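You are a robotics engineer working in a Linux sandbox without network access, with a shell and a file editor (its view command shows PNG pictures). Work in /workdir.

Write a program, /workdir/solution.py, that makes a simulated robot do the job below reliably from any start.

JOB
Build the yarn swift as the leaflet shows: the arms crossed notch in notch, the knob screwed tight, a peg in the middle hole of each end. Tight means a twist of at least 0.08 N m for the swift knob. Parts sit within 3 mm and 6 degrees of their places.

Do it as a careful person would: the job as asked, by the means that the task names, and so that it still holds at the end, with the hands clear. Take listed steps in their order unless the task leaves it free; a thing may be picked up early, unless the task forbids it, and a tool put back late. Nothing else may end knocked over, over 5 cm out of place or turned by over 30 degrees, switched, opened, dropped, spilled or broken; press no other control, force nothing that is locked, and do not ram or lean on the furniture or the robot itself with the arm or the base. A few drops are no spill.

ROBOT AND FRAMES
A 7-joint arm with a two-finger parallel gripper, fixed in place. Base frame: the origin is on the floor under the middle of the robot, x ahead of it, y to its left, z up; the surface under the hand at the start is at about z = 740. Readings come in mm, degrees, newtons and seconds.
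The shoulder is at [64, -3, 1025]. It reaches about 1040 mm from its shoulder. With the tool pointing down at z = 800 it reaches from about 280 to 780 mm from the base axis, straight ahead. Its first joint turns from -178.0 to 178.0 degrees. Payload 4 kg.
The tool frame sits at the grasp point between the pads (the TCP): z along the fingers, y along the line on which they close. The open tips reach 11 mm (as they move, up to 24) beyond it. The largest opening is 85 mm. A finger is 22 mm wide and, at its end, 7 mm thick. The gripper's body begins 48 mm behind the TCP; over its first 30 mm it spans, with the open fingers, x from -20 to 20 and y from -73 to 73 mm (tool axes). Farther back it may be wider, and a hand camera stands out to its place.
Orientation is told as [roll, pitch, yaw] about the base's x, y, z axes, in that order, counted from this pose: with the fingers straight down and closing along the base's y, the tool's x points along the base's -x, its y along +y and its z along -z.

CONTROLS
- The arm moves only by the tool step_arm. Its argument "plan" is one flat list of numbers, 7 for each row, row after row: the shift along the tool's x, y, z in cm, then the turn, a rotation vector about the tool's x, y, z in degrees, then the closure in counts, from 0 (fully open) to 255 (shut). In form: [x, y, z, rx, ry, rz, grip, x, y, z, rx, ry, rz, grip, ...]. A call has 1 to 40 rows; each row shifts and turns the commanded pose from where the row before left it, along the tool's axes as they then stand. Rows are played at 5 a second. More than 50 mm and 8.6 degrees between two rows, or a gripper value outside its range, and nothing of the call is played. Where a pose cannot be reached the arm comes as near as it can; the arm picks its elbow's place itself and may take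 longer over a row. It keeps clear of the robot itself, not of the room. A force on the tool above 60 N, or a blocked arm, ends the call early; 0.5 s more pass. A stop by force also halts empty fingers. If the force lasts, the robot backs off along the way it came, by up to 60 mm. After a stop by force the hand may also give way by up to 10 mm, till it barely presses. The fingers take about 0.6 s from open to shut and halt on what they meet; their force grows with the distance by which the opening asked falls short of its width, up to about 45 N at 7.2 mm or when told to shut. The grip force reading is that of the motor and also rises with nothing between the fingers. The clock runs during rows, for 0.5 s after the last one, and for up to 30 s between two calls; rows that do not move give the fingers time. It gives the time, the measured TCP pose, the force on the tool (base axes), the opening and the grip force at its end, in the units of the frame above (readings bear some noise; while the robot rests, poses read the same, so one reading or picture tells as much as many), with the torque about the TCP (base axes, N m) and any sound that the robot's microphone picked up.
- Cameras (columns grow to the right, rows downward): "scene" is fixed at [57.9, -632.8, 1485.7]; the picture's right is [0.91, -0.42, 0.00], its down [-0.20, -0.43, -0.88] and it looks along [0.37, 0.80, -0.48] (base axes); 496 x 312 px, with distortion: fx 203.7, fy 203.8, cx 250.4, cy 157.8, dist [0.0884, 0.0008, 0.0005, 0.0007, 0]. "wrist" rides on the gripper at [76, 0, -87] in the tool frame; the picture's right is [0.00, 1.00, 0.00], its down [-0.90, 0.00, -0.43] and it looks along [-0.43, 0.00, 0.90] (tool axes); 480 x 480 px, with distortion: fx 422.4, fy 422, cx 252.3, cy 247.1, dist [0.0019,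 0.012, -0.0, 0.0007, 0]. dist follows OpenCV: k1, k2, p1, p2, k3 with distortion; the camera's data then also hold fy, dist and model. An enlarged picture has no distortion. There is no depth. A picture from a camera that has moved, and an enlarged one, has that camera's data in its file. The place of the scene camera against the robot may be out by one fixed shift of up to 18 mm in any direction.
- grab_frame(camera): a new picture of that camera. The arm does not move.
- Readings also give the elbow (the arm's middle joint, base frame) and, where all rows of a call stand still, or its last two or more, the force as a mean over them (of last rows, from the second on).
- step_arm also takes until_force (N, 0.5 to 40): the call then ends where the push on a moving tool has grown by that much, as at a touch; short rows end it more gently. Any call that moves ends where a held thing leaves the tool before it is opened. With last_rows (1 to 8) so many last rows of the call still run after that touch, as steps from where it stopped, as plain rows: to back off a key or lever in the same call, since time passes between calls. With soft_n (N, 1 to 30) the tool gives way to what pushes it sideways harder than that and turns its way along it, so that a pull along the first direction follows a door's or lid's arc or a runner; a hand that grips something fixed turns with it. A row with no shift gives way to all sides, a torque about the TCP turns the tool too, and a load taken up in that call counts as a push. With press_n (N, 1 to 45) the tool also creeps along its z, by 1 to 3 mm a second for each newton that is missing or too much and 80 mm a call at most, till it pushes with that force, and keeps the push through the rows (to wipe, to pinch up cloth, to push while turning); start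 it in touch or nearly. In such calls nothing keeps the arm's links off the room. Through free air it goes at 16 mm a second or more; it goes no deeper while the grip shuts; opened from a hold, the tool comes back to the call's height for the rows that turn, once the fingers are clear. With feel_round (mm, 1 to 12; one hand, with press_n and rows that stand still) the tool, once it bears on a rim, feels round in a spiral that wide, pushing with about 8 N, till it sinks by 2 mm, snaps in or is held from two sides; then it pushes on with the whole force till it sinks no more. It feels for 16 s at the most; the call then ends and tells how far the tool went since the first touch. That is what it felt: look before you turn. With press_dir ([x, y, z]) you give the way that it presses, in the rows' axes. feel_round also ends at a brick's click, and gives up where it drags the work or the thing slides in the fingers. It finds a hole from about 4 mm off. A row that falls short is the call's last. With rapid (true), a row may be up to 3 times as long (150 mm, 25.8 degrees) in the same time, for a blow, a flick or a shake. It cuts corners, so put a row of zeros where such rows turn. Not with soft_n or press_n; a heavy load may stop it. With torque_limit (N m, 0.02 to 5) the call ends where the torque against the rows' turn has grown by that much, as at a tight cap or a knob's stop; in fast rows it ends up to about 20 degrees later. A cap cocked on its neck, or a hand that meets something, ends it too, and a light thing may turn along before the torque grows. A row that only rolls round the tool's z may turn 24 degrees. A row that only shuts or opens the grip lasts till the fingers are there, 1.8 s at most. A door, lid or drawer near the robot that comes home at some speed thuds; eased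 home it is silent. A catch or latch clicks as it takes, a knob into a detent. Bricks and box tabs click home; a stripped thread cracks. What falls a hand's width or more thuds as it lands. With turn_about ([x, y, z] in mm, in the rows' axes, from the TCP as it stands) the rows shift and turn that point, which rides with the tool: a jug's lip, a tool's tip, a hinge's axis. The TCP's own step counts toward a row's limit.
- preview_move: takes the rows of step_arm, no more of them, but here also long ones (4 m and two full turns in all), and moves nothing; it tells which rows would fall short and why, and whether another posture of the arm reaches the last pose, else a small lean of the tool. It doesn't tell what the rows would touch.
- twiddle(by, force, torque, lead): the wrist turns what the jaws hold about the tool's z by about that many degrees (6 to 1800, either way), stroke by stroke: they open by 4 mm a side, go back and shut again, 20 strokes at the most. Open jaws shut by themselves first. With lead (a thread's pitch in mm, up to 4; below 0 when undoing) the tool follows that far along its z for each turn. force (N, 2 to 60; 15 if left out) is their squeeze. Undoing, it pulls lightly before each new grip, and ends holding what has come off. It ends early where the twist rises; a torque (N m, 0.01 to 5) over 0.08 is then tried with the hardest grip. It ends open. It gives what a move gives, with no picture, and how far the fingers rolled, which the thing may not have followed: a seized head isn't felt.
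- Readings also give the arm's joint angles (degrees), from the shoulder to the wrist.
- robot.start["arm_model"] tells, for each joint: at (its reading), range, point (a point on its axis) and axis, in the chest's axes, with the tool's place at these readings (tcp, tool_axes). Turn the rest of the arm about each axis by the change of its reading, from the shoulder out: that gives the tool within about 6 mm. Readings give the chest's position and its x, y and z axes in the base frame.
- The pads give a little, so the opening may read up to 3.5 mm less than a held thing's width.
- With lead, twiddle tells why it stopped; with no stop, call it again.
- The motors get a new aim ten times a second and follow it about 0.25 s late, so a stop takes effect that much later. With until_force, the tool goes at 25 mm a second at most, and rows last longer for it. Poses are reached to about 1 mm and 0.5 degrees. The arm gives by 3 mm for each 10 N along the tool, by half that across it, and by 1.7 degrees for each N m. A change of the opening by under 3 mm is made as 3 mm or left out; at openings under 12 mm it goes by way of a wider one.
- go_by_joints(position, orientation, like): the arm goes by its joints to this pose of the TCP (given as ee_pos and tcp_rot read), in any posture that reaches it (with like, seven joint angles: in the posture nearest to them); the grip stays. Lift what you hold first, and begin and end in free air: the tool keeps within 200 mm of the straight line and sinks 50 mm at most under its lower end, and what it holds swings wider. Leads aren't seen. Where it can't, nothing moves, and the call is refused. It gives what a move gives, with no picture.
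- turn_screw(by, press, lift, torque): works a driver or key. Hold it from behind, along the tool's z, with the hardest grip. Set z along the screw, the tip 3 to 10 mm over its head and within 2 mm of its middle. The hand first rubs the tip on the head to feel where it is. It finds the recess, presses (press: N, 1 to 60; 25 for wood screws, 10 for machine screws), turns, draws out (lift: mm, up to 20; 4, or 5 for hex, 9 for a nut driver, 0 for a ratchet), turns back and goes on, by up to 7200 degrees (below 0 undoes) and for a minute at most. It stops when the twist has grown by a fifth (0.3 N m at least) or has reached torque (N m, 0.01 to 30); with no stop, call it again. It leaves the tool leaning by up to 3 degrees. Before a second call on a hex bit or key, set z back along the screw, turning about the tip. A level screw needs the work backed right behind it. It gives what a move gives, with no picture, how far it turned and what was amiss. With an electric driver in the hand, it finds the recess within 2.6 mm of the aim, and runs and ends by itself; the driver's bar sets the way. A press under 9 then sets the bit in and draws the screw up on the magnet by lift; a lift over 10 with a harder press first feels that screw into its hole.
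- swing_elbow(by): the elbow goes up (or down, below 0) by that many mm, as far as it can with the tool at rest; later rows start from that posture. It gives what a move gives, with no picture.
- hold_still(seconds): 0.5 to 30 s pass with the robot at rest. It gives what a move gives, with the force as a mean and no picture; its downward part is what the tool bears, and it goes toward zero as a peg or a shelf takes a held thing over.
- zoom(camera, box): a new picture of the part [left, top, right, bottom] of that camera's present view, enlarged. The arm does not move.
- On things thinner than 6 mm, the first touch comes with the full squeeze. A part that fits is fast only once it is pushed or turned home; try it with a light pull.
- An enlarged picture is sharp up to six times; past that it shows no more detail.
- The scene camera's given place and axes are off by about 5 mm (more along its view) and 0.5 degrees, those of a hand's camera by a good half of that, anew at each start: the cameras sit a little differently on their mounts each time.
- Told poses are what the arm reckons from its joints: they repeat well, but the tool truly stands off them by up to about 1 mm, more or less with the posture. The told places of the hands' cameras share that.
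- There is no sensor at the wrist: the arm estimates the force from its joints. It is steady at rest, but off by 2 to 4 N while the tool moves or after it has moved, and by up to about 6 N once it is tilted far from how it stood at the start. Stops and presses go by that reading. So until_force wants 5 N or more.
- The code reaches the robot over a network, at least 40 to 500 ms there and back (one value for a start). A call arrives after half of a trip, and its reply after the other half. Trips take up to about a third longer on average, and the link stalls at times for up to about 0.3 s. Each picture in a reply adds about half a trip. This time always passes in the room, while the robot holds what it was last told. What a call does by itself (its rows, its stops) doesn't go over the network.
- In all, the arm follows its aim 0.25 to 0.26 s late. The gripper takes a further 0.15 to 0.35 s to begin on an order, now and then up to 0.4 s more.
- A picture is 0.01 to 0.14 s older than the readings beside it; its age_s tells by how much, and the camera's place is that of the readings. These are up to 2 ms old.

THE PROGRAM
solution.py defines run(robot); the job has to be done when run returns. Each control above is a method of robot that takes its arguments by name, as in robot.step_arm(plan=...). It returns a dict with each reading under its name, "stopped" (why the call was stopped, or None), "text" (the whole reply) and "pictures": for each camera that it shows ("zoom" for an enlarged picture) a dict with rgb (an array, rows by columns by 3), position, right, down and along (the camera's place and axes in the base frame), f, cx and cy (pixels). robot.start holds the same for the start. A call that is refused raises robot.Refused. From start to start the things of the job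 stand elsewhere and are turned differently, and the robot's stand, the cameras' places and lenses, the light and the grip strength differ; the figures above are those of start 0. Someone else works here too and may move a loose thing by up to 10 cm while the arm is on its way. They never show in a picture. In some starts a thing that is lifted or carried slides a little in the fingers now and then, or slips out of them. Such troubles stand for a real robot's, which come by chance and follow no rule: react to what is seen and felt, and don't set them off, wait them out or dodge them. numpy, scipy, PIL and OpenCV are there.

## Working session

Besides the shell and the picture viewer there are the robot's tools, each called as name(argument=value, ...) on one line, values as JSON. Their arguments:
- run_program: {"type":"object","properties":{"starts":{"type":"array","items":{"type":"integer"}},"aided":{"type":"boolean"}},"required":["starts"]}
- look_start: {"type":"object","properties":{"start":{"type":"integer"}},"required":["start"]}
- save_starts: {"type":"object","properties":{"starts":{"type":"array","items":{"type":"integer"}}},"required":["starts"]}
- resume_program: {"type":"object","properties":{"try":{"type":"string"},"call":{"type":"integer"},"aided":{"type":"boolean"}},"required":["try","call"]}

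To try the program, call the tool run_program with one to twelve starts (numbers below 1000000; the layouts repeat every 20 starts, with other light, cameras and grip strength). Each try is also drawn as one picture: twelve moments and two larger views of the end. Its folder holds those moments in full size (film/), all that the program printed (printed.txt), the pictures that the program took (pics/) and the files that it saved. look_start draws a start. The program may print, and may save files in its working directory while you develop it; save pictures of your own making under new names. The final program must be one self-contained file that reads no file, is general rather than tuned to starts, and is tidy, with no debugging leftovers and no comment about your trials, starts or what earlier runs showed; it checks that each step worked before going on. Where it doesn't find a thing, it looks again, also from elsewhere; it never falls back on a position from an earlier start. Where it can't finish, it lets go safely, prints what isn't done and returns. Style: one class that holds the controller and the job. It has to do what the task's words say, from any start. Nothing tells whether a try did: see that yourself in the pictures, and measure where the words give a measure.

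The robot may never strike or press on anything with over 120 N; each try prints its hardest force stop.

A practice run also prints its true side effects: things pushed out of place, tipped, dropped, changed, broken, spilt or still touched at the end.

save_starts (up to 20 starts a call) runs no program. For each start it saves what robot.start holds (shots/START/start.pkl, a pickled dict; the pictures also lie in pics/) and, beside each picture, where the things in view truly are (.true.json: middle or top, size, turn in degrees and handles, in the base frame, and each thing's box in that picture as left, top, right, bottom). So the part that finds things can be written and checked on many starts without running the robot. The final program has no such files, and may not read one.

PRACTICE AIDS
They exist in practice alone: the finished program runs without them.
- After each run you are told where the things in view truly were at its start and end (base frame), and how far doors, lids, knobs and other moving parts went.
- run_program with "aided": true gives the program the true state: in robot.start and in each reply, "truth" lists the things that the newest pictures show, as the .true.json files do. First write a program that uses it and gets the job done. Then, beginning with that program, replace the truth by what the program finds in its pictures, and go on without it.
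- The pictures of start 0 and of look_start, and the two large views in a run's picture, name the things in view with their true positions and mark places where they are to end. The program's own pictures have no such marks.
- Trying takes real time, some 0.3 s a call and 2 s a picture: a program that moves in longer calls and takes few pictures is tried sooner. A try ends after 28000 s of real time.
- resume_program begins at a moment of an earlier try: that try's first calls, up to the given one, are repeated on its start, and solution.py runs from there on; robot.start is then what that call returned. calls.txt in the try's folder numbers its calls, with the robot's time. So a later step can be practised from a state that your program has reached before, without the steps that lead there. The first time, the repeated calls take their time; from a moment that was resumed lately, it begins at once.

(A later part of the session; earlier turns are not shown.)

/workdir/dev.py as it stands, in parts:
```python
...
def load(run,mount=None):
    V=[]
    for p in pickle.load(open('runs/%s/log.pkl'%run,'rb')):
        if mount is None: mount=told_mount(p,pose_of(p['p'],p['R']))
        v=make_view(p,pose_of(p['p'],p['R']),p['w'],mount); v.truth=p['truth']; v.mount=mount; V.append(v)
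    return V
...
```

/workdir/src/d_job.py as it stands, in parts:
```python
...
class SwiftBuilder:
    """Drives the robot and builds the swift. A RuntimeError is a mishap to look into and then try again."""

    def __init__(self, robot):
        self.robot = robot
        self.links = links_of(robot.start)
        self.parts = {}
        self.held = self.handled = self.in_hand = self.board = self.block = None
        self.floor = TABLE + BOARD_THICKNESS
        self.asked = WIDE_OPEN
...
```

```bash
cd /workdir && for r in "067_start14 715 750" "067_start22 660 700"; do set -- $r; echo == $1; awk -v a=$2 -v b=$3 '($1>=a&&$1<=b)' runs/$1/log.txt | grep "PEG\|STOP\|release\|lower_peg\|= True\|= False" | sed 's/  */ /g' | cut -c1-130 | head -30; done; grep -n "STOP" runs/067_start22/log.txt | awk '$2>480' | cut -c1-140 | head
```

```text
== 067_start14
 717.5 PEG rel r 0.56 t 0.39 z 10.18 mouth z -0.24 sc 0.68 [0, 0]
 719.7 PEG rel r 0.07 t -0.46 z 8.28 mouth z -0.86 sc 0.96 [0, 0]
 722.1 PEG rel r 0.00 t -0.33 z 6.38 mouth z -0.61 sc 0.96 [0, 0]
 724.4 PEG rel r 0.43 t 0.55 z 4.17 mouth z -0.67 sc 0.97 [0, 0]
 726.8 PEG rel r 0.17 t 0.35 z 2.83 mouth z -0.46 sc 0.98 [0, 0]
 729.1 PEG rel r 0.12 t 0.35 z 0.88 mouth z -0.66 sc 0.98 [0, 0]
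 731.4 PEG rel r -0.02 t 0.32 z -1.82 mouth z -0.52 sc 0.98 [0, 0]
 733.8 PEG rel r 0.02 t -0.11 z -3.82 mouth z -0.47 sc 0.21 [0, 0]
 736.1 PEG rel r -0.01 t -0.09 z -5.78 mouth z -0.66 sc 0.97 [0, 0]
 738.5 PEG rel r -0.13 t -0.08 z -7.79 mouth z -0.58 sc 0.20 [0, 0]
 740.7 PEG rel r -0.08 t -0.19 z -9.84 mouth z -0.82 sc 0.19 [0, 0]
 743.0 PEG rel r 0.10 t -0.00 z -11.17 mouth z -0.16 sc 0.98 [0, 0]
 743.0 = True
 743.0 release
 746.1 STOP thud, thud [483.1, 210.5, 869.5] [-0.4, 0.4, 0.4] 
 747.4 STOP thud [483.1, 210.4, 869.5] [-0.4, 0.3, 0.5] 
 749.1 = False sc 0.08 n 150 [482.44 210.52 794.27] ax [ 0. 0. 57.3] h 0.0 err [-164.6 -219.5 89.3] tilt 90 yaw -125.0
== 067_start22
 661.7 PEG rel r 0.44 t 0.13 z 10.65 mouth z -0.06 sc 0.96 [0, 0]
 664.4 PEG rel r 0.10 t 0.11 z 8.35 mouth z 0.01 sc 0.95 [0, 0]
 667.3 PEG rel r 0.04 t 0.12 z 6.38 mouth z -0.33 sc 0.95 [0, 0]
 670.2 PEG rel r 0.02 t 0.14 z 4.32 mouth z -0.25 sc 0.19 [0, 0]
 673.0 PEG rel r -0.14 t 0.17 z 3.05 mouth z 0.13 sc 0.96 [0, 0]
 675.6 PEG rel r -0.03 t 0.20 z 0.57 mouth z -0.28 sc 0.97 [0, 0]
 678.4 PEG rel r -0.06 t 0.18 z -1.36 mouth z -0.21 sc 0.22 [0, 0]
 681.1 PEG rel r -0.17 t -0.23 z -3.43 mouth z -0.11 sc 0.97 [0, 0]
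 683.7 PEG rel r -0.06 t -0.19 z -5.44 mouth z -0.19 sc 0.21 [0, 0]
 686.4 PEG rel r -0.03 t -0.15 z -7.42 mouth z -0.26 sc 0.25 [0, 0]
 689.3 PEG rel r 0.01 t -0.02 z -9.50 mouth z -0.11 sc 0.26 [0, 0]
 692.2 PEG rel r 0.03 t -0.40 z -11.55 mouth z -0.12 sc 0.23 [0, 0]
 692.2 = True
 692.2 release
 698.8 = True sc 0.87 n 142 [409.3 282.84 792.02] ax [-0.21 0.04 57.3 ] h 0.0 err [ 0.1 -0.1 -1. ] tilt 0 yaw -169.0
```

```bash
cd /workdir && cat an_peg2.py; python an_peg2.py 067 2>&1 | cut -c1-200 | head -40
```

```text
import sys,re,glob
for f in sorted(sum([glob.glob('runs/%s*/log.txt'%a) for a in sys.argv[1:]],[])):
    new=False
    for l in open(f):
        if re.match(r'\s*[\d.]+ +insert_peg',l):
            print(); print(f[5:17].split('/')[0],l.split()[0],l.split()[2][0],'%2s'%l.split()[4],end=' '); new=True
        m=re.search(r'LOOK \d+ <.*\|(\S+) (\S+)',l)
        if m and new: print('%4.0f %2.0f'%(float(m[1]),float(m[2])),end=''); new=False; first=True
        m=re.search(r'PEG rel r (\S+) t (\S+) z (\S+) mouth z (\S+) sc \S+ (.*)',l)
        if m and float(m[3])<2.5: print('|%2.0f %4.1f %4.1f %4.1f%s'%(-float(m[3]),float(m[1]),float(m[2]),float(m[4]),'!'*int(max(eval(m[5]) or [0]))),end='')
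print()

067_start11 551.1 u -1 -135 15|-1  0.1 -0.1  0.6| 1  0.1 -0.1  0.7| 3  0.0  0.0  0.6| 5  0.1  0.0  0.7| 8 -0.0 -0.1  0.6| 9 -0.1 -0.1  0.5|12 -0.0 -0.1  0.4
067_start11 596.0 l -1 -135 14|-1  0.5  0.2 -0.0| 1  0.5  0.3 -0.1| 3 -0.4 -0.1 -0.3| 5  0.2  0.2 -0.2| 8  0.3 -0.2 -0.3|10  0.2 -0.1 -0.2|12  0.2 -0.0 -0.1
067_start11 648.3 l  1 -134 15|-2  0.2 -0.1 -0.1|-0  0.3 -0.2  0.1| 2  0.3 -0.3  0.0| 3  0.3  0.0 -0.3| 5  0.3  0.1 -0.2| 7  0.4  0.1 -0.3| 9  0.4  0.1 -0.2|11  0.4 -0.0 -0.0
067_start11 690.7 u  1  135 15|-2  0.1 -0.4 -0.0|-1  0.4  0.4 -0.3| 1  0.5  0.3 -0.0| 4  0.4 -0.1 -0.2| 6  0.4 -0.1  0.1| 8 -0.4 -0.4 -0.0|10  0.4  0.1 -0.0|12  0.3 -0.0  0.0
067_start13 506.7 u -1 -134 15|-2  0.2 -0.8 -0.1|-0  0.2  0.2  0.1| 2  0.2  0.2 -0.1| 4  0.2  0.2 -0.4| 6  0.1  0.1  0.2| 7  0.2  0.1 -0.6| 9 -0.3  0.3 -0.7|11 -0.2 -0.2 -0.5
067_start13 561.9 l -1 -135 15|-2  0.3 -0.1 -0.4|-0 -0.6  0.2 -0.5| 1 -0.2  0.3 -0.3| 3 -0.1 -0.3 -0.3| 6  0.1 -0.1 -0.6| 8  0.1 -0.1 -0.5|10  0.1 -0.2 -0.6|12  0.1 -0.0 -0.4
067_start13 621.5 l  1 -135 15|-0 -0.1 -0.3 -0.1| 2 -0.1 -0.2 -0.3| 4 -0.2  0.1 -0.3| 6 -0.2  0.1 -0.3| 8  0.4  0.1 -0.1|10  0.4 -0.3 -0.1|12  0.3  1.0 -0.2
067_start13 673.5 u  1  136 15|-0 -0.1  0.2  0.0| 2 -0.1  0.1 -0.2| 4 -0.0  0.1  0.1| 6  0.0  0.1 -0.2| 8  0.1  0.1 -0.1| 9  0.5  0.1  0.2|11  0.5 -0.0 -0.0
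067_start14 529.6 u -1 -134 15|-2  0.5  0.1  0.3|-0 -0.3  0.5  0.3| 1  0.1  0.1  0.2| 4 -0.0  0.1  0.3| 6  0.1  0.0 -0.1| 7  0.1 -0.0 -0.4| 9  0.1  0.1 -0.2|12  0.1  0.0 -0.2
067_start14 587.0 l -1 -135 14|-2  0.1 -0.0 -1.1|-0  0.3  0.2 -0.9| 2  0.4  0.1 -0.8| 4  0.4 -0.2 -0.9| 5  0.2 -0.1 -0.7| 8  0.3  0.1 -0.9|10  0.4  0.3 -0.9|12  0.5  0.2 -0.7
067_start14 651.2 l  1 -134 15|-1  0.2  0.4 -0.6| 1  0.1  0.1 -0.8| 4  0.2 -0.1 -0.4| 5  0.1  0.3 -0.6| 7  0.1  0.2 -0.6|11 -0.2  0.0 -0.8|13 -0.3 -1.0 -0.7
067_start14 706.0 u  1  136 15|-1  0.1  0.3 -0.7| 2 -0.0  0.3 -0.5| 4  0.0 -0.1 -0.5| 6 -0.0 -0.1 -0.7| 8 -0.1 -0.1 -0.6|10 -0.1 -0.2 -0.8|11  0.1 -0.0 -0.2
067_start19 437.1 u -1 -134 15|-0  0.3  0.1  0.2| 2  0.3  0.1  0.4| 4  0.2  0.2  0.5| 6  0.1  0.1  0.3| 8  0.0  0.1  0.4|10  0.1  0.1  0.2|12  0.1  0.1  0.1
067_start19 488.9 l -1 -134 15|-2  0.7  0.2 -0.3|-1  0.4 -0.2 -0.1| 1  0.4 -0.2 -0.2| 3  0.3 -0.2 -0.5| 5  0.3 -0.2 -0.4| 8  0.2 -0.1 -0.2|10  0.2 -0.2 -0.4|12  0.2  0.0 -0.3
067_start19 546.0 l  1 -134 15|-2 -0.2  0.4  0.1|-0  0.7 -0.1  0.2| 2 -0.3  0.3  0.0| 3  0.0  0.3 -0.2| 5  0.1  0.4 -0.0| 8  0.1  0.1  0.1| 9 -0.0  0.1 -0.2|12 -0.1  0.0  0.1
067_start19 600.0 u  1  136 15|-2 -0.2 -0.1  0.1| 0 -0.2 -0.1  0.2| 2  0.3  0.0  0.5| 3  0.3  0.0  0.0| 6  0.1  0.0  0.3| 8  0.0  0.0  0.1|10  0.0 -0.0  0.1|12 -0.1  0.1  0.2
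067_start22 452.1 u -1 -135 15|-0  0.0 -0.0  0.0| 2 -0.0 -0.1  0.3| 4  0.0 -0.0 -0.0| 6 -0.0 -0.0 -0.0| 8 -0.1  0.0  0.1| 9  0.1 -0.0 -0.2|11  0.1  0.3 -0.0
067_start22 520.0 l -1 -135 15|-2  0.1 -0.2 -0.4|-0  0.1 -0.1 -0.5| 2  0.0 -0.1 -0.5| 4  0.1  0.1 -0.6| 5  0.1  0.0 -0.5| 7  0.1  0.2 -0.2| 9  0.1  0.2 -0.4|11  0.2  0.2 -0.5
067_start22 587.3 l  1 -135 15|-1 -0.0  0.2 -0.6| 1  0.0  0.1 -0.6| 4  0.1 -0.0 -0.4| 5  0.0  0.2 -0.2| 8  0.1  0.1 -0.2|10 -0.0  0.2 -0.6|12  0.0  0.2 -0.3
067_start22 648.2 u  1  135 15|-1 -0.0  0.2 -0.3| 1 -0.1  0.2 -0.2| 3 -0.2 -0.2 -0.1| 5 -0.1 -0.2 -0.2| 7 -0.0 -0.1 -0.3|10  0.0 -0.0 -0.1|12  0.0 -0.4 -0.1
067_start37 501.5 u -1 -134 15|-1  0.3  0.0 -0.0| 1  0.3  0.0  0.2| 4  0.3  0.1  0.1| 6  0.2  0.1  0.1| 7  0.1  0.2  0.1|10  0.1  0.2  0.1|11  0.1  0.2 -0.1
067_start37 559.0 l -1 -134 15|-1  0.2  0.2 -0.0| 2  0.0  0.1 -0.1| 4  0.0 -0.1 -0.2| 5 -0.0 -0.1 -0.3| 8  0.0 -0.2 -0.2|10  0.1  0.1 -0.2|11  0.0  0.1 -0.3
067_start37 622.6 l  1 -134 15|-2  0.4 -0.1 -0.1|-0 -0.6 -0.3 -0.3| 2  0.4  0.1 -0.2| 3  0.4  0.2 -0.1| 6  0.5  0.1  0.1| 8 -0.3  0.0  0.1|10 -0.3  0.0 -0.2|12 -0.4  0.3 -0.1
067_start37 676.7 u  1  135 15|-1  0.4 -0.3 -0.2| 1  0.5 -0.3 -0.4| 3  0.4 -0.3  0.0| 5  0.1 -0.0 -0.4| 7  0.1 -0.0 -0.5| 9  0.2 -0.1 -0.4|12  0.2  0.0 -0.3
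```

```bash
cd /workdir && cat > t.py <<'E'
import pickle,glob,sys
for run,a,b in (('067_start22',495,716),('067_start14',735,750)):
  d=pickle.load(open('runs/%s/views.pkl'%run,'rb')); last=None
  for i,v in enumerate(d['views']):
    if a<=v['clock']<=b:
        s=' '.join('%s%s/%s/%s'%(t['name'][6],[int(c) for c in t['centre']],t['tilt'],int(t['yaw'])) for t in v['truth'] if t['name'] in('swift peg','swift arm') and not (t['name']=='swift peg' and v['held'] and t['centre'][2]>846) and t['centre'][2]!=802)
        if s!=last: print(run[-2:],i,v['clock'],s.replace(', ',','))
        last=s
E
python t.py | cut -c1-190 | head -40; grep -n "" runs/067_start14/calls.txt | awk '$2>=740 && $2<=750' | cut -c1-100;  awk '$2>=690 && $2<=700' runs/067_start22/calls.txt | cut -c1-100
```

```text
22 62 499.6 a[515,388,798]/0/-45 a[515,388,798]/180/45 p[621,495,845]/0/-78
22 65 520.0 a[515,388,798]/0/-45 a[515,388,798]/180/45 p[296,516,826]/0/-45 p[621,495,845]/0/-78
22 66 529.2 a[515,388,798]/0/-45 a[515,388,798]/180/45 p[621,495,845]/0/-78
22 92 570.6 a[515,388,798]/0/-45 a[515,388,798]/180/45 p[622,283,845]/0/-78 p[621,495,845]/0/-78
22 95 587.3 a[515,388,798]/0/-45 a[515,388,798]/180/45 p[622,283,845]/0/-78 p[621,495,845]/0/-78 p[304,607,827]/0/-45
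22 96 592.3 a[515,388,798]/0/-45 a[515,388,798]/180/45 p[622,283,845]/0/-78 p[621,495,845]/0/-78
22 122 633.2 a[515,388,798]/0/-45 a[515,388,798]/180/45 p[622,283,845]/0/-78 p[621,495,845]/0/-78 p[409,494,845]/0/-77
22 125 648.2 a[515,388,798]/0/-45 a[515,388,798]/180/45 p[622,283,845]/0/-78 p[254,558,827]/0/-45 p[621,495,845]/0/-78 p[409,494,845]/0/-77
22 126 657.2 a[515,388,798]/0/-45 a[515,388,798]/180/45 p[622,283,845]/0/-78 p[621,495,845]/0/-78 p[409,494,845]/0/-77
22 142 681.1 a[515,388,798]/0/-45 a[516,388,798]/180/45 p[622,283,845]/0/-78 p[538,531,757]/90/-38 p[409,494,845]/0/-78
22 143 681.1 a[515,388,798]/0/-45 a[516,388,798]/180/45 p[622,283,845]/0/-78 p[508,555,757]/90/-40 p[409,494,845]/0/-78
22 144 683.7 a[515,388,798]/0/-45 a[516,388,798]/180/45 p[622,283,845]/0/-78 p[506,557,757]/91/-40 p[409,494,845]/0/-78
22 152 698.8 a[515,388,798]/0/-45 a[516,388,798]/180/45 p[622,283,845]/0/-78 p[409,283,845]/0/-169 p[506,557,757]/91/-40 p[409,494,845]/0/-78
14 155 736.1 a[587,318,798]/0/-45 a[587,318,798]/180/46 p[694,212,845]/0/-79 p[691,426,845]/0/-78 p[480,422,845]/0/-58
14 163 749.1 a[587,318,798]/0/-67 a[587,318,798]/180/23 p[904,-174,748]/90/-159 p[108,120,748]/90/-61 p[647,430,757]/90/-125 p[480,583,757]/90/-103
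360:360 740.7 s step_arm
361:361 740.9 s grab_frame
362:362 741.2 s zoom
363:363 743.0 s step_arm
364:364 743.2 s grab_frame
365:365 743.5 s zoom
366:366 746.1 s step_arm
367:367 747.4 s step_arm
368:368 749.1 s step_arm
369:369 749.3 s grab_frame
324 690.1 s zoom
325 692.2 s step_arm
326 692.5 s grab_frame
327 693.0 s zoom
328 695.6 s step_arm
329 697.0 s step_arm
330 698.8 s step_arm
331 699.2 s grab_frame
```

```bash
cd /workdir && for r in 024_start2 031_start2 031_start5 031_start6 031_start7 031_start8 036_start2 036_start3 036_start6 036_start8 038_start1 038_start10 038_start3 038_start4 038_start8 038_start9 039_start0 039_start11 039_start12 039_start13 039_start5 039_start7; do echo -n "$r: "; grep -E "^ *[0-9.]+ +(!!|STOP.*thud|find .*peg$|fit_peg|look_round)" runs/$r/log.txt | awk '$1>300' | sed 's/  */ /g; s/fit_peg //; s/ arm /:/; s/RuntimeError//; s/\[.*//; s/\.[0-9] / /' | cut -c1-45 | head -8 | tr '\n' '|' | cut -c1-200; echo; done; cat exp_rock.py exp_drop.py | head -60; for r in 04[1-9]; do :; done; ls -d runs/04* | tr '\n' ' '
```

```text
024_start2: 
031_start2:  444 upper:1| 490 upper:-1| 534 lower:1| 563 STOP thud, thud | 571 lower:-1| 617 look_round| 631 find first peg| 648 find third peg|

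031_start5:  507 upper:1| 547 upper:-1| 583 lower:1| 618 lower:-1| 657 look_round|

031_start6:  615 upper:1| 668 upper:-1| 727 lower:1| 775 lower:-1| 825 look_round|

031_start7:  519 upper:1| 570 upper:-1| 614 lower:1| 657 lower:-1| 707 look_round|

031_start8:  483 upper:1| 604 !! ('the fourth peg does not go into its| 640 look_round| 651 upper:1| 699 upper:-1| 754 lower:1| 806 lower:-1| 857 look_round|

036_start2:  450 lower:-1| 514 lower:1| 574 upper:-1| 621 upper:1| 669 look_round|

036_start3:  535 lower:1| 579 lower:-1| 623 upper:-1| 666 upper:1| 722 look_round| 733 find first peg| 747 find third peg| 834 STOP stopped in row 4: the force on the |

036_start6:  431 lower:1| 488 lower:-1| 545 upper:-1| 605 upper:1| 655 look_round|

036_start8:  571 lower:-1| 660 lower:1| 714 upper:-1| 776 upper:1| 845 look_round| 861 find third peg|1015 lower:-1|1069 look_round|

038_start1:  408 upper:-1| 460 lower:-1| 512 lower:1| 560 upper:1| 614 look_round|

038_start10:  515 upper:-1| 563 lower:1| 613 lower:-1| 664 upper:1| 711 look_round|

038_start3:  302 look_round| 489 !! tighten ('the knob did not come tight| 496 look_round| 602 upper:1| 647 lower:1| 694 lower:-1| 740 upper:-1| 804 look_round|

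038_start4:  427 upper:-1| 470 lower:-1| 514 lower:1| 555 upper:1| 598 look_round|

038_start8:  453 upper:-1| 515 lower:-1| 581 lower:1| 641 upper:1| 703 look_round|

038_start9:  461 upper:-1| 521 lower:-1| 579 lower:1| 633 upper:1| 693 look_round|

039_start0:  422 upper:-1| 469 lower:1| 514 lower:-1| 563 upper:1| 613 look_round|

039_start11:  441 upper:-1| 483 lower:-1| 527 lower:1| 566 STOP thud, thud | 568 !! ('the fourth peg does not stand in it| 573 look_round| 690 !! find LookupError('the foot is nowhere|

039_start12:  583 upper:-1| 648 lower:-1| 712 lower:1| 771 upper:1| 833 look_round|

039_start13:  438 upper:-1| 486 lower:-1| 541 lower:1| 588 upper:1| 627 STOP thud, thud, thud | 646 !! ('something was heard to fall') | 656 look_round| 666 find first peg|

039_start5:  414 upper:-1| 481 lower:-1| 529 lower:1| 573 upper:1| 614 look_round|

039_start7:  414 upper:-1| 467 lower:-1| 523 lower:1| 574 upper:1| 599 !! insert_peg ('the second peg slipped o| 609 look_round| 619 find second peg| 634 upper:1|

def G(w): return int(round(255*(1-w/85.)))
def run(robot):
    B.show=lambda s,t:None
    b=B(robot,MODEL); b.g=G(43); rng=np.random.default_rng(1); out=open('exp.txt','w')
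    u=np.array([1,-1,0])/2**.5; v=np.array([1,1,0])/2**.5; Z=np.array([0,0,1.]); o=np.array([596.6,259.1,0]); ft=np.array([621.5,283.3,0])
    def S(): return [(t['name'][6:9],[int(x) for x in (t['centre'] if 'peg' in t['name'] else t['foot_top_z'])],int(t['yaw']),int(t['tilt'])) for t in b.d['truth'] if ('arm' in t['name'] or 'peg' in t['name']) and (t['centre'][2]!=802 or np.hypot(*(t['centre']-pg)[:2])<20)]
    b.go(b.cp+Z*90,g=255); pg=o-245*u-30*v
    for dr in (-v,-u):
        h=ft+168*dr; R=rot(-135,0)
        b.jump(h+Z*950,R); b.pic(); b.go(h+Z*840,hold=1)
        for k in range(25):
            T=[t for t in b.d['truth'] if 'arm' in t['name'] and (t['tilt']>90)==(abs(dr@v)>.5)][0]
            e=np.array([np.cos(np.radians(T['yaw'])),np.sin(np.radians(T['yaw'])),0]); e*=np.sign(e@dr); h=ft+168*e
            d=rng.uniform(1,6); s0=S()
            b.go(h+Z*(831-d),step=3,hold=2); s1=S(); b.go(h+Z*845); b.go(b.cp,hold=4); s2=S()
            ch=any(abs(x[2]-y[2])>1 for x,y in zip(s0,s2))
            print(np.round(dr,1)[:2],'h %.0f/%d/%d'%(d,s1[0][1][0],s1[1][1][0]),'KICK %s -> %s -> %s'%(s0,s1,s2) if ch else '',file=out,flush=True)
        b.go(b.cp+Z*120)
    b.jump(pg+Z*1000,rot(-135,25)); b.go(pg+Z*900,g=G(36)); b.pic()
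    for k in range(30):
        b.go(pg+Z*826,step=12,hold=2); b.grip(255); hh=rng.uniform(0,4)
        b.go(pg+Z*(826+hh),hold=1); s0=S(); b.grip(G(21)); s1=S()
        ch=any(abs(x[2]-y[2])>2 or abs(x[3]-y[3])>1 for x,y in zip(s0,s1))
        print('block h %.1f'%hh,'KICK %s -> %s'%(s0,s1) if ch else '',file=out,flush=True)
    b.grip(G(36)); b.go(b.cp+Z*100)
import json
def G(w): return int(round(255*(1-w/85.)))
def run(robot):
    B.show=lambda s,t:None
    b=B(robot); rng=np.random.default_rng(int(abs(b.p[0]*10))); out=open('exp.txt','w')
    u=np.array([1,-1,0])/2**.5; v=np.array([1,1,0])/2**.5; Z=np.array([0,0,1.]); H=np.array([1,1,0.])
    def T(n): return [t for t in b.d['truth'] if n in t['name']]
    b.jump(np.array([400,380,1150.]),rot(-135,25)); b.pic(); b.go(b.cp,g=G(36))
    pegs=[np.array(t['centre'])*H for t in T('peg')]; pegs.sort(key=lambda p:p@v-p@u*.1)
    n=0
    for pg in pegs:
        R=rot(-135,25); b.go(b.cp*H+Z*1000,g=G(36)); b.jump(pg+Z*1000,R); b.go(pg+Z*900)
        b.go(pg+Z*826,step=12,hold=2); b.grip(255); b.go(pg+Z*850,step=5,hold=2); b.go(pg+Z*1000)
        b.jump(pg*0+np.mean(pegs,0)+250*u-100*v+Z*1000,R); b.pic(); b.go(b.cp)
        A=[t for t in T('swift arm') if t['tilt']>90][0]; e=np.array([np.cos(np.radians(A['yaw'])),np.sin(np.radians(A['yaw'])),0])
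        h=np.array(A['centre'])*H+150*e*np.sign(e@u)
        R=rot(-150,25); b.jump(h+Z*1000,R); b.go(h+Z*850,hold=2); b.pic(); b.go(b.cp)
        def P():
            c=[t for t in T('peg') if np.hypot(*(np.array(t['centre'])-h)[:2])<12 and t['centre'][2]>795]
            return c[0] if c else None
        if not P(): print('lost',file=out); continue
        b.go(b.cp+(h-P()['centre'])*H,hold=2); h=b.cp*H
        d=b.go(h+Z*830,step=2,until_force=8)
        if b.p[2]>833: b.go(h+Z*830,step=2,until_force=8)
        if b.p[2]>833: print('miss',file=out); b.go(h+Z*900); b.go(h+Z*900+150*v); b.go(h+Z*830+150*v); b.grip(0); continue
        z0=829
        while n<N:
            n+=1
            f=dict(h=float(rng.choice(HS)),light=int(rng.integers(2)),op=int(rng.choice([21,36])),tilt=float(rng.choice(TS)))
            if f['light']: b.grip(G(14.5))
            ax=R[:,1]; Q=Rot.from_rotvec(ax*np.radians(f['tilt'])).as_matrix(); piv=h+Z*767
            b.go(piv+Q@(h+Z*(z0+f['h'])-piv),Q@R,step=2,hold=1); s0=P(); f['z']=round(b.p[2]-z0,1); f['gf']=b.d['grasp_force']; a0=[t['centre'] for t in T('swift arm')]
            if not s0: print('gone while held',file=out); break
            b.grip(G(f['op'])); b.go(h+Z*829,R,hold=1); s1=P()
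            f['lost']=int(not s1 or s1['tilt']>5); f['dy']=(s1['yaw']-s0['yaw']+180)%360-180 if s1 else None; f['yaw']=s0['yaw']
runs/040_start11 runs/041_start11 runs/042_start11 runs/043_start11 runs/044_start11 runs/045_start11 runs/046_start11 runs/047_start11 runs/048_start11 runs/049_start11 
```

```bash
cd /workdir && for r in 041 042 043 044 045 046 047 048 049 050; do echo "== $r $(ls runs/$r*/ | tr '\n' ' ' | cut -c1-80)"; head -9 runs/$r*/printed.txt | cut -c1-170; done 2>&1 | head -90
```

```text
== 041 calls.txt film.png log.txt printed.txt solution.py views.pkl 
start 563.5 [478.8 423.5 868.2] 16.3 [0.7, 0.3, 0.5] [([586.0, 318.0, 798.0], 0, -44.0), ([586.0, 318.0, 798.0], 180, 45.0), ([693.0, 213.0, 845.0], 0, -77.0), ([324.0, 4
+5 565.1 [478.8 423.6 868. ] 21.1 [1.0, 0.0, 0.2] [([586.0, 318.0, 798.0], 0, -44.0), ([586.0, 318.0, 798.0], 180, 45.0), ([693.0, 213.0, 845.0], 0, -77.0), ([324.0, 487.
wait 565.1 [478.8 423.6 868. ] 21.1 [1.0, 0.0, 0.2] [([586.0, 318.0, 798.0], 0, -44.0), ([586.0, 318.0, 798.0], 180, 45.0), ([693.0, 213.0, 845.0], 0, -77.0), ([324.0, 48
38 568.0 [478.8 423.6 868. ] 38.1 [0.9, 0.3, 0.1] [([586.0, 318.0, 798.0], 0, -44.0), ([586.0, 318.0, 798.0], 180, 45.0), ([693.0, 213.0, 845.0], 0, -77.0), ([324.0, 487.
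== 042 calls.txt film.png log.txt printed.txt solution.py views.pkl 
start 565.4 [478.7 423.6 868. ] 21.1 [0.4, 0.4, 0.8] [([586.0, 317.0, 799.0], 2, -32.0), ([587.0, 317.0, 799.0], 177, 58.0), ([724.0, 307.0, 757.0], 90, 74.0), ([324.0, 4
wait 567.1 [478.7 423.6 868. ] 21.1 [0.5, 0.2, 0.6] [([586.0, 318.0, 798.0], 0, -17.0), ([586.0, 318.0, 798.0], 180, 75.0), ([727.0, 320.0, 757.0], 90, 74.0), ([324.0, 48
== 043 calls.txt film.png log.txt printed.txt solution.py views.pkl 
== 044 calls.txt film.png log.txt printed.txt solution.py views.pkl 
== 045 calls.txt film.png log.txt printed.txt solution.py 
== 046 calls.txt film.png log.txt printed.txt solution.py views.pkl 
== 047 calls.txt film.png log.txt printed.txt solution.py views.pkl 
== 048 calls.txt film.png log.txt printed.txt solution.py views.pkl 
== 049 calls.txt film.png log.txt printed.txt servo.pkl solution.py views.pkl 
== 050 calls.txt film.png log.txt printed.txt solution.py views.pkl 
```

```bash
cd /workdir && for r in 043 044 046 047 048 050; do echo "== $r"; awk '/^def HOOK/,/^# =====/' runs/$r*/solution.py | grep -v "^$" | cut -c1-200 | head -24 | tail -n +2 > /tmp/hook_$r; wc -l < /tmp/hook_$r; done; cat /tmp/hook_044; grep -v "LOOK\|refit\|settle\|feel_to\|  = \|check_hold\|in hand\|plan\|grasp\|sight_hole\|PEG" runs/044*/log.txt | cut -c1-150 | head -24; ls runs/044* runs/045*; head -20 runs/044*/exp.txt 2>/dev/null
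```

```text
== 043
9
== 044
17
== 046
13
== 047
13
== 048
20
== 050
23
    rng=np.random.default_rng(1); name=b.held; b.held=None; home=b.tool.copy(); grip=inv(b.in_hand); u=direction(135); t=direction(45)
    TT(b); b.set_opening(b.opening+5); b.parts[name]=b.hole('lower arm',1)
    for k in range(50):
        s,P=TT(b); _log('RES open ',k,s)
        if not any(abs(p['centre'][2]-845)<3 and norm(np.array(p['centre'])-(479,423,845))<12 for p in P): break
        b.set_opening(30); b.track_cross('lower arm',[b.look()],4); b.parts[name]=b.hole('lower arm',1)
        g=pose_of(b.parts[name][:3,3]+Z*72,tool_axes(-135,15)); b.settle(g,again=1); b.set_opening(0)
        b.held,b.in_hand=name,inv(b.tool)@b.parts[name]
        b.rise(18,3); _log('RES lifted',TT(b)[0])
        mouth=b.sight_hole('lower arm',1,4,(0,1.5,-1.5))
        def seating(depth,off): return onto_axis(b.tool@b.in_hand,pose_of(mouth*FLAT+off+Z*(b.floor+58-depth)))@inv(b.in_hand)
        off=u*rng.normal()*.3+t*rng.normal()*.3
        b.move(seating(-2,off),1); b.move(seating(0.5,off),1); m=b.sight_hole('lower arm',1,3); d=b.parts[name][:3,3]-m
        _log('RES drop from r %.2f t %.2f z %.2f'%(d@u,d@t,d[2]))
        b.held=None; b.set_opening(b.opening+3.2)
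    return True
# ================================================================ development wrapper
 565.1  RES open  0 -44/0 45/0 | 693,213,845/0 693,424,845/0 479,423,845/0
 571.9  RES lifted -44/0 45/0 | 693,213,845/0 693,424,845/0 479,423,863/0
 575.1  RES drop from r 0.41 t 0.48 z -0.03
 576.7  RES open  1 -39/2 51/2 | 698,223,846/6 682,437,848/3 468,411,847/2
 576.7  cpu 1.232498839
runs/044_start11:
calls.txt
film.png
log.txt
printed.txt
solution.py
views.pkl

runs/045_start11:
calls.txt
film.png
log.txt
printed.txt
solution.py
```

```bash
cd /workdir && for f in runs/*/exp.txt; do echo "== $f $(wc -l < $f) kicks $(grep -c KICK $f) lost $(grep -c '"lost": 1' $f)"; done; f=$(grep -l "block h\|KICK" runs/*/exp.txt | head -1); cut -c1-210 $f | head -56 | awk '/KICK/{print; next}{printf "%s; ", $0}' | cut -c1-420
```

```text
== runs/016_start0/exp.txt 49 kicks 3 lost 0
== runs/017_start0/exp.txt 80 kicks 1 lost 0
== runs/018_start1/exp.txt 35 kicks 0 lost 3
== runs/018_start2/exp.txt 17 kicks 0 lost 2
== runs/018_start3/exp.txt 35 kicks 0 lost 1
== runs/018_start4/exp.txt 60 kicks 0 lost 2
== runs/019_start1/exp.txt 0 kicks 0 lost 0
== runs/019_start10/exp.txt 8 kicks 0 lost 0
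== runs/019_start2/exp.txt 0 kicks 0 lost 0
== runs/019_start3/exp.txt 0 kicks 0 lost 0
== runs/019_start4/exp.txt 2 kicks 0 lost 0
== runs/019_start5/exp.txt 6 kicks 0 lost 0
== runs/019_start6/exp.txt 0 kicks 0 lost 0
== runs/019_start7/exp.txt 0 kicks 0 lost 0
== runs/019_start8/exp.txt 0 kicks 0 lost 0
== runs/019_start9/exp.txt 10 kicks 0 lost 0
[0.7 0.7] h -0.6 ; [0.7 0.7] h -0.8 ; [0.7 0.7] h -0.1 ; [0.7 0.7] h 0.3 ; [0.7 0.7] h -1.4 ; [0.7 0.7] h -0.2 ; [0.7 0.7] h 0.4 ; [0.7 0.7] h 1.2 ; [0.7 0.7] h -0.1 ; [0.7 0.7] h 1.0 ; [0.7 0.7] h 0.2 ; [0.7 0.7] h 1.1 ; [0.7 0.7] h -0.8 ; [0.7 0.7] h 0.1 ; [0.7 0.7] h 0.2 ; [0.7 0.7] h -0.2 ; [0.7 0.7] h -0.3 ; [0.7 0.7] h -0.2 ; [0.7 0.7] h 0.3 ; [0.7 0.7] h -1.5 ; [-0.7 -0.7] h -1.5 KICK [('arm', [789, 807], -45,
[ 0.7 -0.7] h 1.4 ; [ 0.7 -0.7] h 0.9 ; [ 0.7 -0.7] h 0.0 ; [ 0.7 -0.7] h 0.8 ; [ 0.7 -0.7] h 0.8 ; [ 0.7 -0.7] h 1.4 ; [ 0.7 -0.7] h 1.6 ; [ 0.7 -0.7] h -0.3 ; [ 0.7 -0.7] h -0.2 ; [ 0.7 -0.7] h -0.6 ; [ 0.7 -0.7] h -0.2 ; [ 0.7 -0.7] h 1.2 ; [ 0.7 -0.7] h 0.8 ; [ 0.7 -0.7] h 0.2 ; [ 0.7 -0.7] h 0.6 ; [ 0.7 -0.7] h 0.4 ; [ 0.7 -0.7] h -0.2 ; [ 0.7 -0.7] h -0.3 ; [ 0.7 -0.7] h 0.8 ; [ 0.7 -0.7] h 0.1 ; [-0.7  0.7] h 
[-0.7  0.7] h -0.1 ; [-0.7  0.7] h 0.0 ; [-0.7  0.7] h 2.1 ; [-0.7  0.7] h 0.3 ; [-0.7  0.7] h 0.6 ; [-0.7  0.7] h 0.2 ; [-0.7  0.7] h 0.0 KICK [('arm', [789, 807], -48, 0), ('arm', [789, 807], -139, 180), ('peg', [685, 403, 757], 118, 90), ('peg', [557, 154, 757], 121, 90), ('peg', [719, 241, 757], 26, 90), ('peg', [521, 394, 84
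```

```bash
cd /workdir && grep -h '"lost": 1' runs/018*/exp.txt | cut -c1-210; echo; cat runs/018*/exp.txt | python -c "
import sys,json,collections
R=[json.loads(l) for l in sys.stdin if l.startswith('{')]
for k in ('h','light','op','tilt'):
    c=collections.defaultdict(lambda:[0,0,0])
    for r in R: c[r[k]][0]+=1; c[r[k]][1]+=r['lost']; c[r[k]][2]+=abs(r['dy'] or 0)>5
    print(k,dict(c))
"; grep KICK runs/017_start0/exp.txt | cut -c1-400; grep -o ".\{22\}KICK.*" runs/016_start0/exp.txt | cut -c1-60; grep -c . runs/019*/exp.txt | tr '\n' ' ' | cut -c1-10; head -4 runs/019_start9/exp.txt | cut -c1-250; sed -n 1,30p exp_rel.py | cut -c1-220
```

```text
{"h": 3.0, "light": 0, "op": 21, "tilt": 1.5, "z": 2.8, "gf": 27.0, "lost": 1, "dy": null, "yaw": -59.0, "da": 2.0}
{"h": 1.0, "light": 0, "op": 36, "tilt": 1.5, "z": 0.3, "gf": 26.5, "lost": 1, "dy": null, "yaw": -48.0, "da": 1.0}
{"h": 3.0, "light": 1, "op": 36, "tilt": 0.0, "z": 4.2, "gf": 16.6, "lost": 1, "dy": null, "yaw": -74.0, "da": 18.0}
{"h": -1.0, "light": 0, "op": 36, "tilt": 1.5, "z": 0.3, "gf": 19.6, "lost": 1, "dy": null, "yaw": -59.0, "da": 5.0}
{"h": 3.0, "light": 0, "op": 36, "tilt": 1.5, "z": 4.0, "gf": 19.6, "lost": 1, "dy": null, "yaw": -32.0, "da": 26.0}
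{"h": 0.0, "light": 0, "op": 21, "tilt": 1.5, "z": 0.9, "gf": 31.2, "lost": 1, "dy": null, "yaw": -60.0, "da": 12.0}
{"h": -1.0, "light": 1, "op": 36, "tilt": 1.5, "z": 0.1, "gf": 0.0, "lost": 1, "dy": null, "yaw": -150.0, "da": 3.0}
{"h": 3.0, "light": 1, "op": 36, "tilt": 1.5, "z": 3.5, "gf": 16.8, "lost": 1, "dy": null, "yaw": -47.0, "da": 1.0}

h {3.0: [35, 4, 4], 0.0: [31, 1, 1], 1.0: [39, 1, 3], -1.0: [36, 2, 1]}
light {1: [74, 3, 1], 0: [67, 5, 8]}
op {21: [73, 2, 5], 36: [68, 6, 4]}
tilt {0.0: [96, 1, 4], 1.5: [45, 7, 5]}
block h 3.4 KICK [('arm', [789, 807], -41, 0), ('arm', [789, 807], -132, 180), ('peg', [401, 410, 805], -45, 1)] -> [('arm', [789, 807], -41, 0), ('arm', [789, 807], -132, 180), ('peg', [412, 419, 808], -57, 17)]
runs/019_s
knob descend t 107.5 MOVED swift knob [-86.  10.   0.] 2.0 tcp-thing [-4. -1. 12.]
knob lift t 112.0 STOP stopped in row 2: the held thing left the tool; the commanded pose is now the measured one None [749.8 192.1 792.9] w 0.0
knob lift t 112.0 SLIDE [-7.2  1.1 16.2] tilt 0 0 z [749.0, 775.0] tcp [750. 192. 793.] w 0.0 31.8
knob lift t 114.1 SLIDE [-29.2  -0.7  64.5] tilt 0 0 z [749.0, 775.0] tcp [749. 191. 864.] w 0.0 32.1
def G(w): return int(round(255*(1-w/85.)))
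def run(robot):
    B.show=lambda s,t:None
    b=B(robot,MODEL); b.g=G(43); rng=np.random.default_rng(SEED); out=open('exp.txt','w')
    u=np.array([1,-1,0])/2**.5; v=np.array([1,1,0])/2**.5; Z=np.array([0,0,1.]); o=np.array([596.6,259.1,0]); ft=np.array([621.5,283.3,0])
    def S(): return [(t['name'][6:9],[int(x) for x in (t['centre'] if 'peg' in t['name'] else t['foot_top_z'])],int(t['yaw']),int(t['tilt'])) for t in b.d['truth'] if ('arm' in t['name'] or 'peg' in t['name']) and t['cen
    b.go(b.cp+Z*90,g=G(36))
    for (a,c),dr in zip(((-245,-30),(-305,-30),(-245,40),(-305,40)),(v,-v,u,-u)):
        pg=o+a*u+c*v; R=rot(-135,25)
        b.jump(pg+Z*1000,R); b.go(pg+Z*900)
        b.go(pg+Z*826,step=12,hold=2); b.grip(255); dz=b.p[2]-826
        b.go(pg+Z*850,step=5,hold=2); b.go(pg+Z*1000)
        h=ft+150*dr; R=rot(np.degrees(np.arctan2(h[1],h[0]-60))-180,25)
        b.jump(h+Z*1000,R); b.pic(); b.go(b.cp,hold=1)
        T=[t for t in b.d['truth'] if 'arm' in t['name'] and (t['tilt']>90)==(abs(dr@v)>.5)][0]
        e=np.array([np.cos(np.radians(T['yaw'])),np.sin(np.radians(T['yaw'])),0]); e*=np.sign(e@dr); h=ft+150*e
        b.go(h+Z*888,step=20,hold=2)
        for k in range(N):
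            off=np.r_[rng.uniform(-.5,.5,2),0]; hh=rng.uniform(*HR) if k<N-1 else 0
            b.go(h+off+Z*(869+dz+hh),step=2,hold=2); z=b.p[2]-869-dz; s0=S()
            b.grip(G(21)); s1=S(); b.go(b.cp,hold=4); s2=S()
            ch=len(s0)!=len(s2) or any(abs(x[2]-y[2])>2 or abs(x[3]-y[3])>1 for x,y in zip(s0,s1))
            print(np.round(dr,1)[:2],'h %.1f'%z,'KICK %s -> %s'%(s0,s1) if ch else '',file=out,flush=True)
            P=[x for x in s2 if x[0]=='peg' and np.hypot(*(x[1]-h)[:2])<15 and x[1][2]>835]
            if not P or k==N-1: break
            dz=b.p[2]-869
            b.grip(255); b.go(b.cp+Z*5,hold=1)
        b.grip(G(40)); b.go(b.cp+Z*130)
```

```bash
cd /workdir; ls; wc -l src/*.py; cat build.sh; ls runs | tail -12
```

```text
an_peg.py
an_peg2.py
an_peg3.py
an_servo.py
an_settle.py
base.py
build.sh
debug.py
dev.py
e1.py
ea.py
ed.py
es.sh
exp_carry.py
exp_drop.py
exp_rel.py
exp_rock.py
g1.py
g2.py
h_none.py
h_servo.py
h_tip.py
h_x.py
last.sh
lg.sh
log.txt
mkstate.py
mo.py
model.py
mont.py
pics
prof.py
runs
shots
solution.py
src
src_031
src_036
src_038
src_050
src_056
start0
state.py
t.py
t2.py
t3.py
t4.py
t5.py
t6.py
t7.py
t8.py
t_cal.py
t_det.py
t_z.py
t_z2.py
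t_z3.py
t_z4.py
v
vis0.py
  320 src/a_geometry.py
  260 src/b_vision.py
   63 src/c_arm.py
 1193 src/d_job.py
 1836 total
#!/bin/bash
# build.sh [final] | build.sh [hookfile]
cd /workdir
if [ "$1" = final ]; then cat src/[a-d]_*.py > solution.py; else cat src/[a-d]_*.py $1 debug.py > solution.py; fi
python -m pyflakes solution.py 2>/dev/null | head; python -c "import solution"
061_start15
062_start15
063_start15
064_start15
065_start15
066_start17
067_start11
067_start13
067_start14
067_start19
067_start22
067_start37
```

```bash
cd /workdir; cat src/a_geometry.py | sed -n 1,140p
```

```text
"""Build the yarn swift: lower arm, upper arm, knob, then a peg in each middle hole.

Lengths are in mm and angles in degrees. A pose is a 4 x 4 matrix. Parts are found by fitting the outlines of
their models to the pictures of the wrist camera, which is first calibrated on the parts themselves.
"""
from copy import copy
from itertools import combinations, product
from types import SimpleNamespace

import cv2
import numpy as np
from numpy.linalg import inv, norm
from scipy.ndimage import gaussian_filter1d
from scipy.optimize import least_squares
from scipy.spatial.transform import Rotation

X, Y, Z = np.eye(3)
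FLAT = np.array([1.0, 1.0, 0.0])

# The bench. The board's frame lies under the foot, with x along the arms and y towards the leaflet.
TABLE, BOARD_THICKNESS = 740.0, 9.0
BOARD_EDGES = np.array([[-340.0, -205.0], [340.0, 135.0]])
BLOCK_SIZE, BLOCK_HEIGHT, PEG_SPACINGS = np.array([110.0, 120.0]), 15.0, (60.0, 70.0)
LEAFLET_DISTANCE, LEAFLET_SLOPE = 212.0, 0.27

# An arm: origin in its middle, x along it, the notch towards +z. Boxes are (low corner, high corner).
ARM_LENGTH, ARM_WIDTH, ARM_HEIGHT, NOTCH = 400.0, 26.0, 18.0, 27.0
ARM_BOXES = np.array([[[-200, -13, -9], [-NOTCH / 2, 13, 9]],
                      [[-NOTCH / 2, -13, -9], [NOTCH / 2, 13, 0]],
                      [[NOTCH / 2, -13, -9], [200, 13, 9]]])
OPEN_HOLES, MIDDLE_HOLE = (-185.0, -115.0, 115.0, 185.0), 150.0
HOLE_RADIUS, BORE_RADIUS = 5.4, 4.5

# Turned parts: (radius, height) from the bottom of the axis to its top.
PROFILES = {
    "foot": np.array([(0, 0), (65, 0), (65, 10), (26, 22), (17, 36), (16, 40), (4, 40), (3.2, 72), (0, 72)]),
    "knob": np.array([(0, 0), (13, 0), (14.8, 1.8), (14.8, 18), (14, 21), (11, 24), (5, 26), (0, 26)]),
    "peg": np.array([(0, 0), (3.5, 0), (4.9, 2), (4.9, 14), (8.5, 14), (8.5, 17), (8, 20), (8, 88), (6.5, 92),
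                     (6.5, 94), (9, 97), (9, 101), (6, 104), (0, 104)]),
}
WASHER_RADIUS, WASHER_TOP, STUD_TOP = 16.0, 40.0, 72.0
PIN_LENGTH, PEG_LENGTH = 14.0, 104.0
KNOB_HEIGHT, KNOB_SEAT, THREAD_PITCH = 26.0, 60.0, 1.25

ARMS = ("lower arm", "upper arm")
PEGS = ("first peg", "second peg", "third peg", "fourth peg")
HOLES = list(product(ARMS, (1, -1)))

# The openings with which the hand comes down on a part, and the heights along a turned part at which it may grip.
OPENINGS, TIGHT_OPENINGS = {"arm": 48.0, "knob": 50.0, "peg": 38.0}, {"arm": 31.0, "knob": 35.0, "peg": 24.0}
GRIP_HEIGHTS = {"knob": (13.0,), "peg": (72.0, 80.0, 45.0)}
WIDE_OPEN, HOVER, SLIDE = 85.0, 70.0, 40.0
# How far the hand may lean on a part that it fits, so that the camera sees the part's place.
WORKING_LEANS = {"arm": (-22, 22), "knob": (-2, 2), "peg": (8, 32)}
# To roll an arm over, the fingertips take it this deep, tilt it this far, and then open by this much.
TIPPING_BITE, TIPPING_TILT, TIPPING_SLACK = 13.0, 36.0, 3.0
KNOB_TORQUE, SKEW_LIMIT = 0.18, 3.0
# A peg that rubs on the stud's side of its hole wedges, so it is aimed a little outward. It goes down in steps, and
# is let go just before its collar would press on the arm.
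PEG_OUTSET, PEG_STEP, PEG_DEPTH = 0.12, 2.0, 11.5
# How far a hole may sink before its peg counts as rubbing, and how far the arms can turn against each other.
TIP_LIMIT, NOTCH_PLAY = 1.0, 2.0

# How each part's colour stands out, as weights on log red, green and blue.
TINTS = {"arm": (1, 0, -1), "foot": (-1, 1, 0), "knob": (0.5, -1, 0.5), "peg": (1, -0.8, -0.2)}
# What marks an edge: weights on the step in the part's colour, in brightness and in anything.
RIMS = {"arm": (1, 0, 0.3), "foot": (1, 0, 0.3), "knob": (1, 0, 0.5), "peg": (0.5, 0, 0.7)}
HOLE, BRIGHTER, CREASE = (0.3, 1, 0.2), (0, 1, 0), (0, 0, 1)
# The share of its outline that a picture must bear out for a part to be taken as there, or as worth a closer look.
GOOD_FIT, FAIR_FIT = 0.58, 0.35


# ---------------------------------------------------------------- poses

def unit(vectors):
    return vectors / np.maximum(norm(vectors, axis=-1, keepdims=True), 1e-9)


def turn(rotation_vector):
    return Rotation.from_rotvec(rotation_vector, degrees=True).as_matrix()


def turn_of(axes):
    return Rotation.from_matrix(axes).as_rotvec(degrees=True)


def kind_of(name):
    return name.split()[-1]


def pose_of(position=(0, 0, 0), axes=np.eye(3)):
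    pose = np.eye(4)
    pose[:3, :3], pose[:3, 3] = axes, position
    return pose


def place(pose, points):
    return np.asarray(points, float) @ pose[:3, :3].T + pose[:3, 3]


def shifted(pose, shift):
    return pose_of(pose[:3, 3] + shift, pose[:3, :3])


def nudged(pose, step):
    """The pose shifted by step[:3] and turned about its own origin by step[3:], both in the outer axes."""
    return pose_of(pose[:3, 3] + step[:3], turn(step[3:]) @ pose[:3, :3])


def difference(pose, reference):
    """The step that nudges the reference onto the pose."""
    return np.r_[pose[:3, 3] - reference[:3, 3], turn_of(pose[:3, :3] @ reference[:3, :3].T)]


def wrap(angle):
    return (angle + 180) % 360 - 180


def heading(vector):
    return np.degrees(np.arctan2(vector[1], vector[0]))


def direction(angle):
    return turn(Z * angle) @ X


def angle_between(a, b):
    return np.degrees(np.arctan2(norm(np.cross(a, b)), a @ b))


def swing(a, b):
    """The least turn that takes direction a to direction b."""
    return turn(unit(np.cross(a, b) + 1e-8 * X) * angle_between(a, b))


def tool_axes(yaw, lean=0.0, roll=0.0):
    """Tool axes; a positive lean swings the fingers towards the camera's side."""
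    return Rotation.from_euler("ZXY", [yaw, roll, lean], degrees=True).as_matrix() @ np.diag([-1, 1, -1])
```

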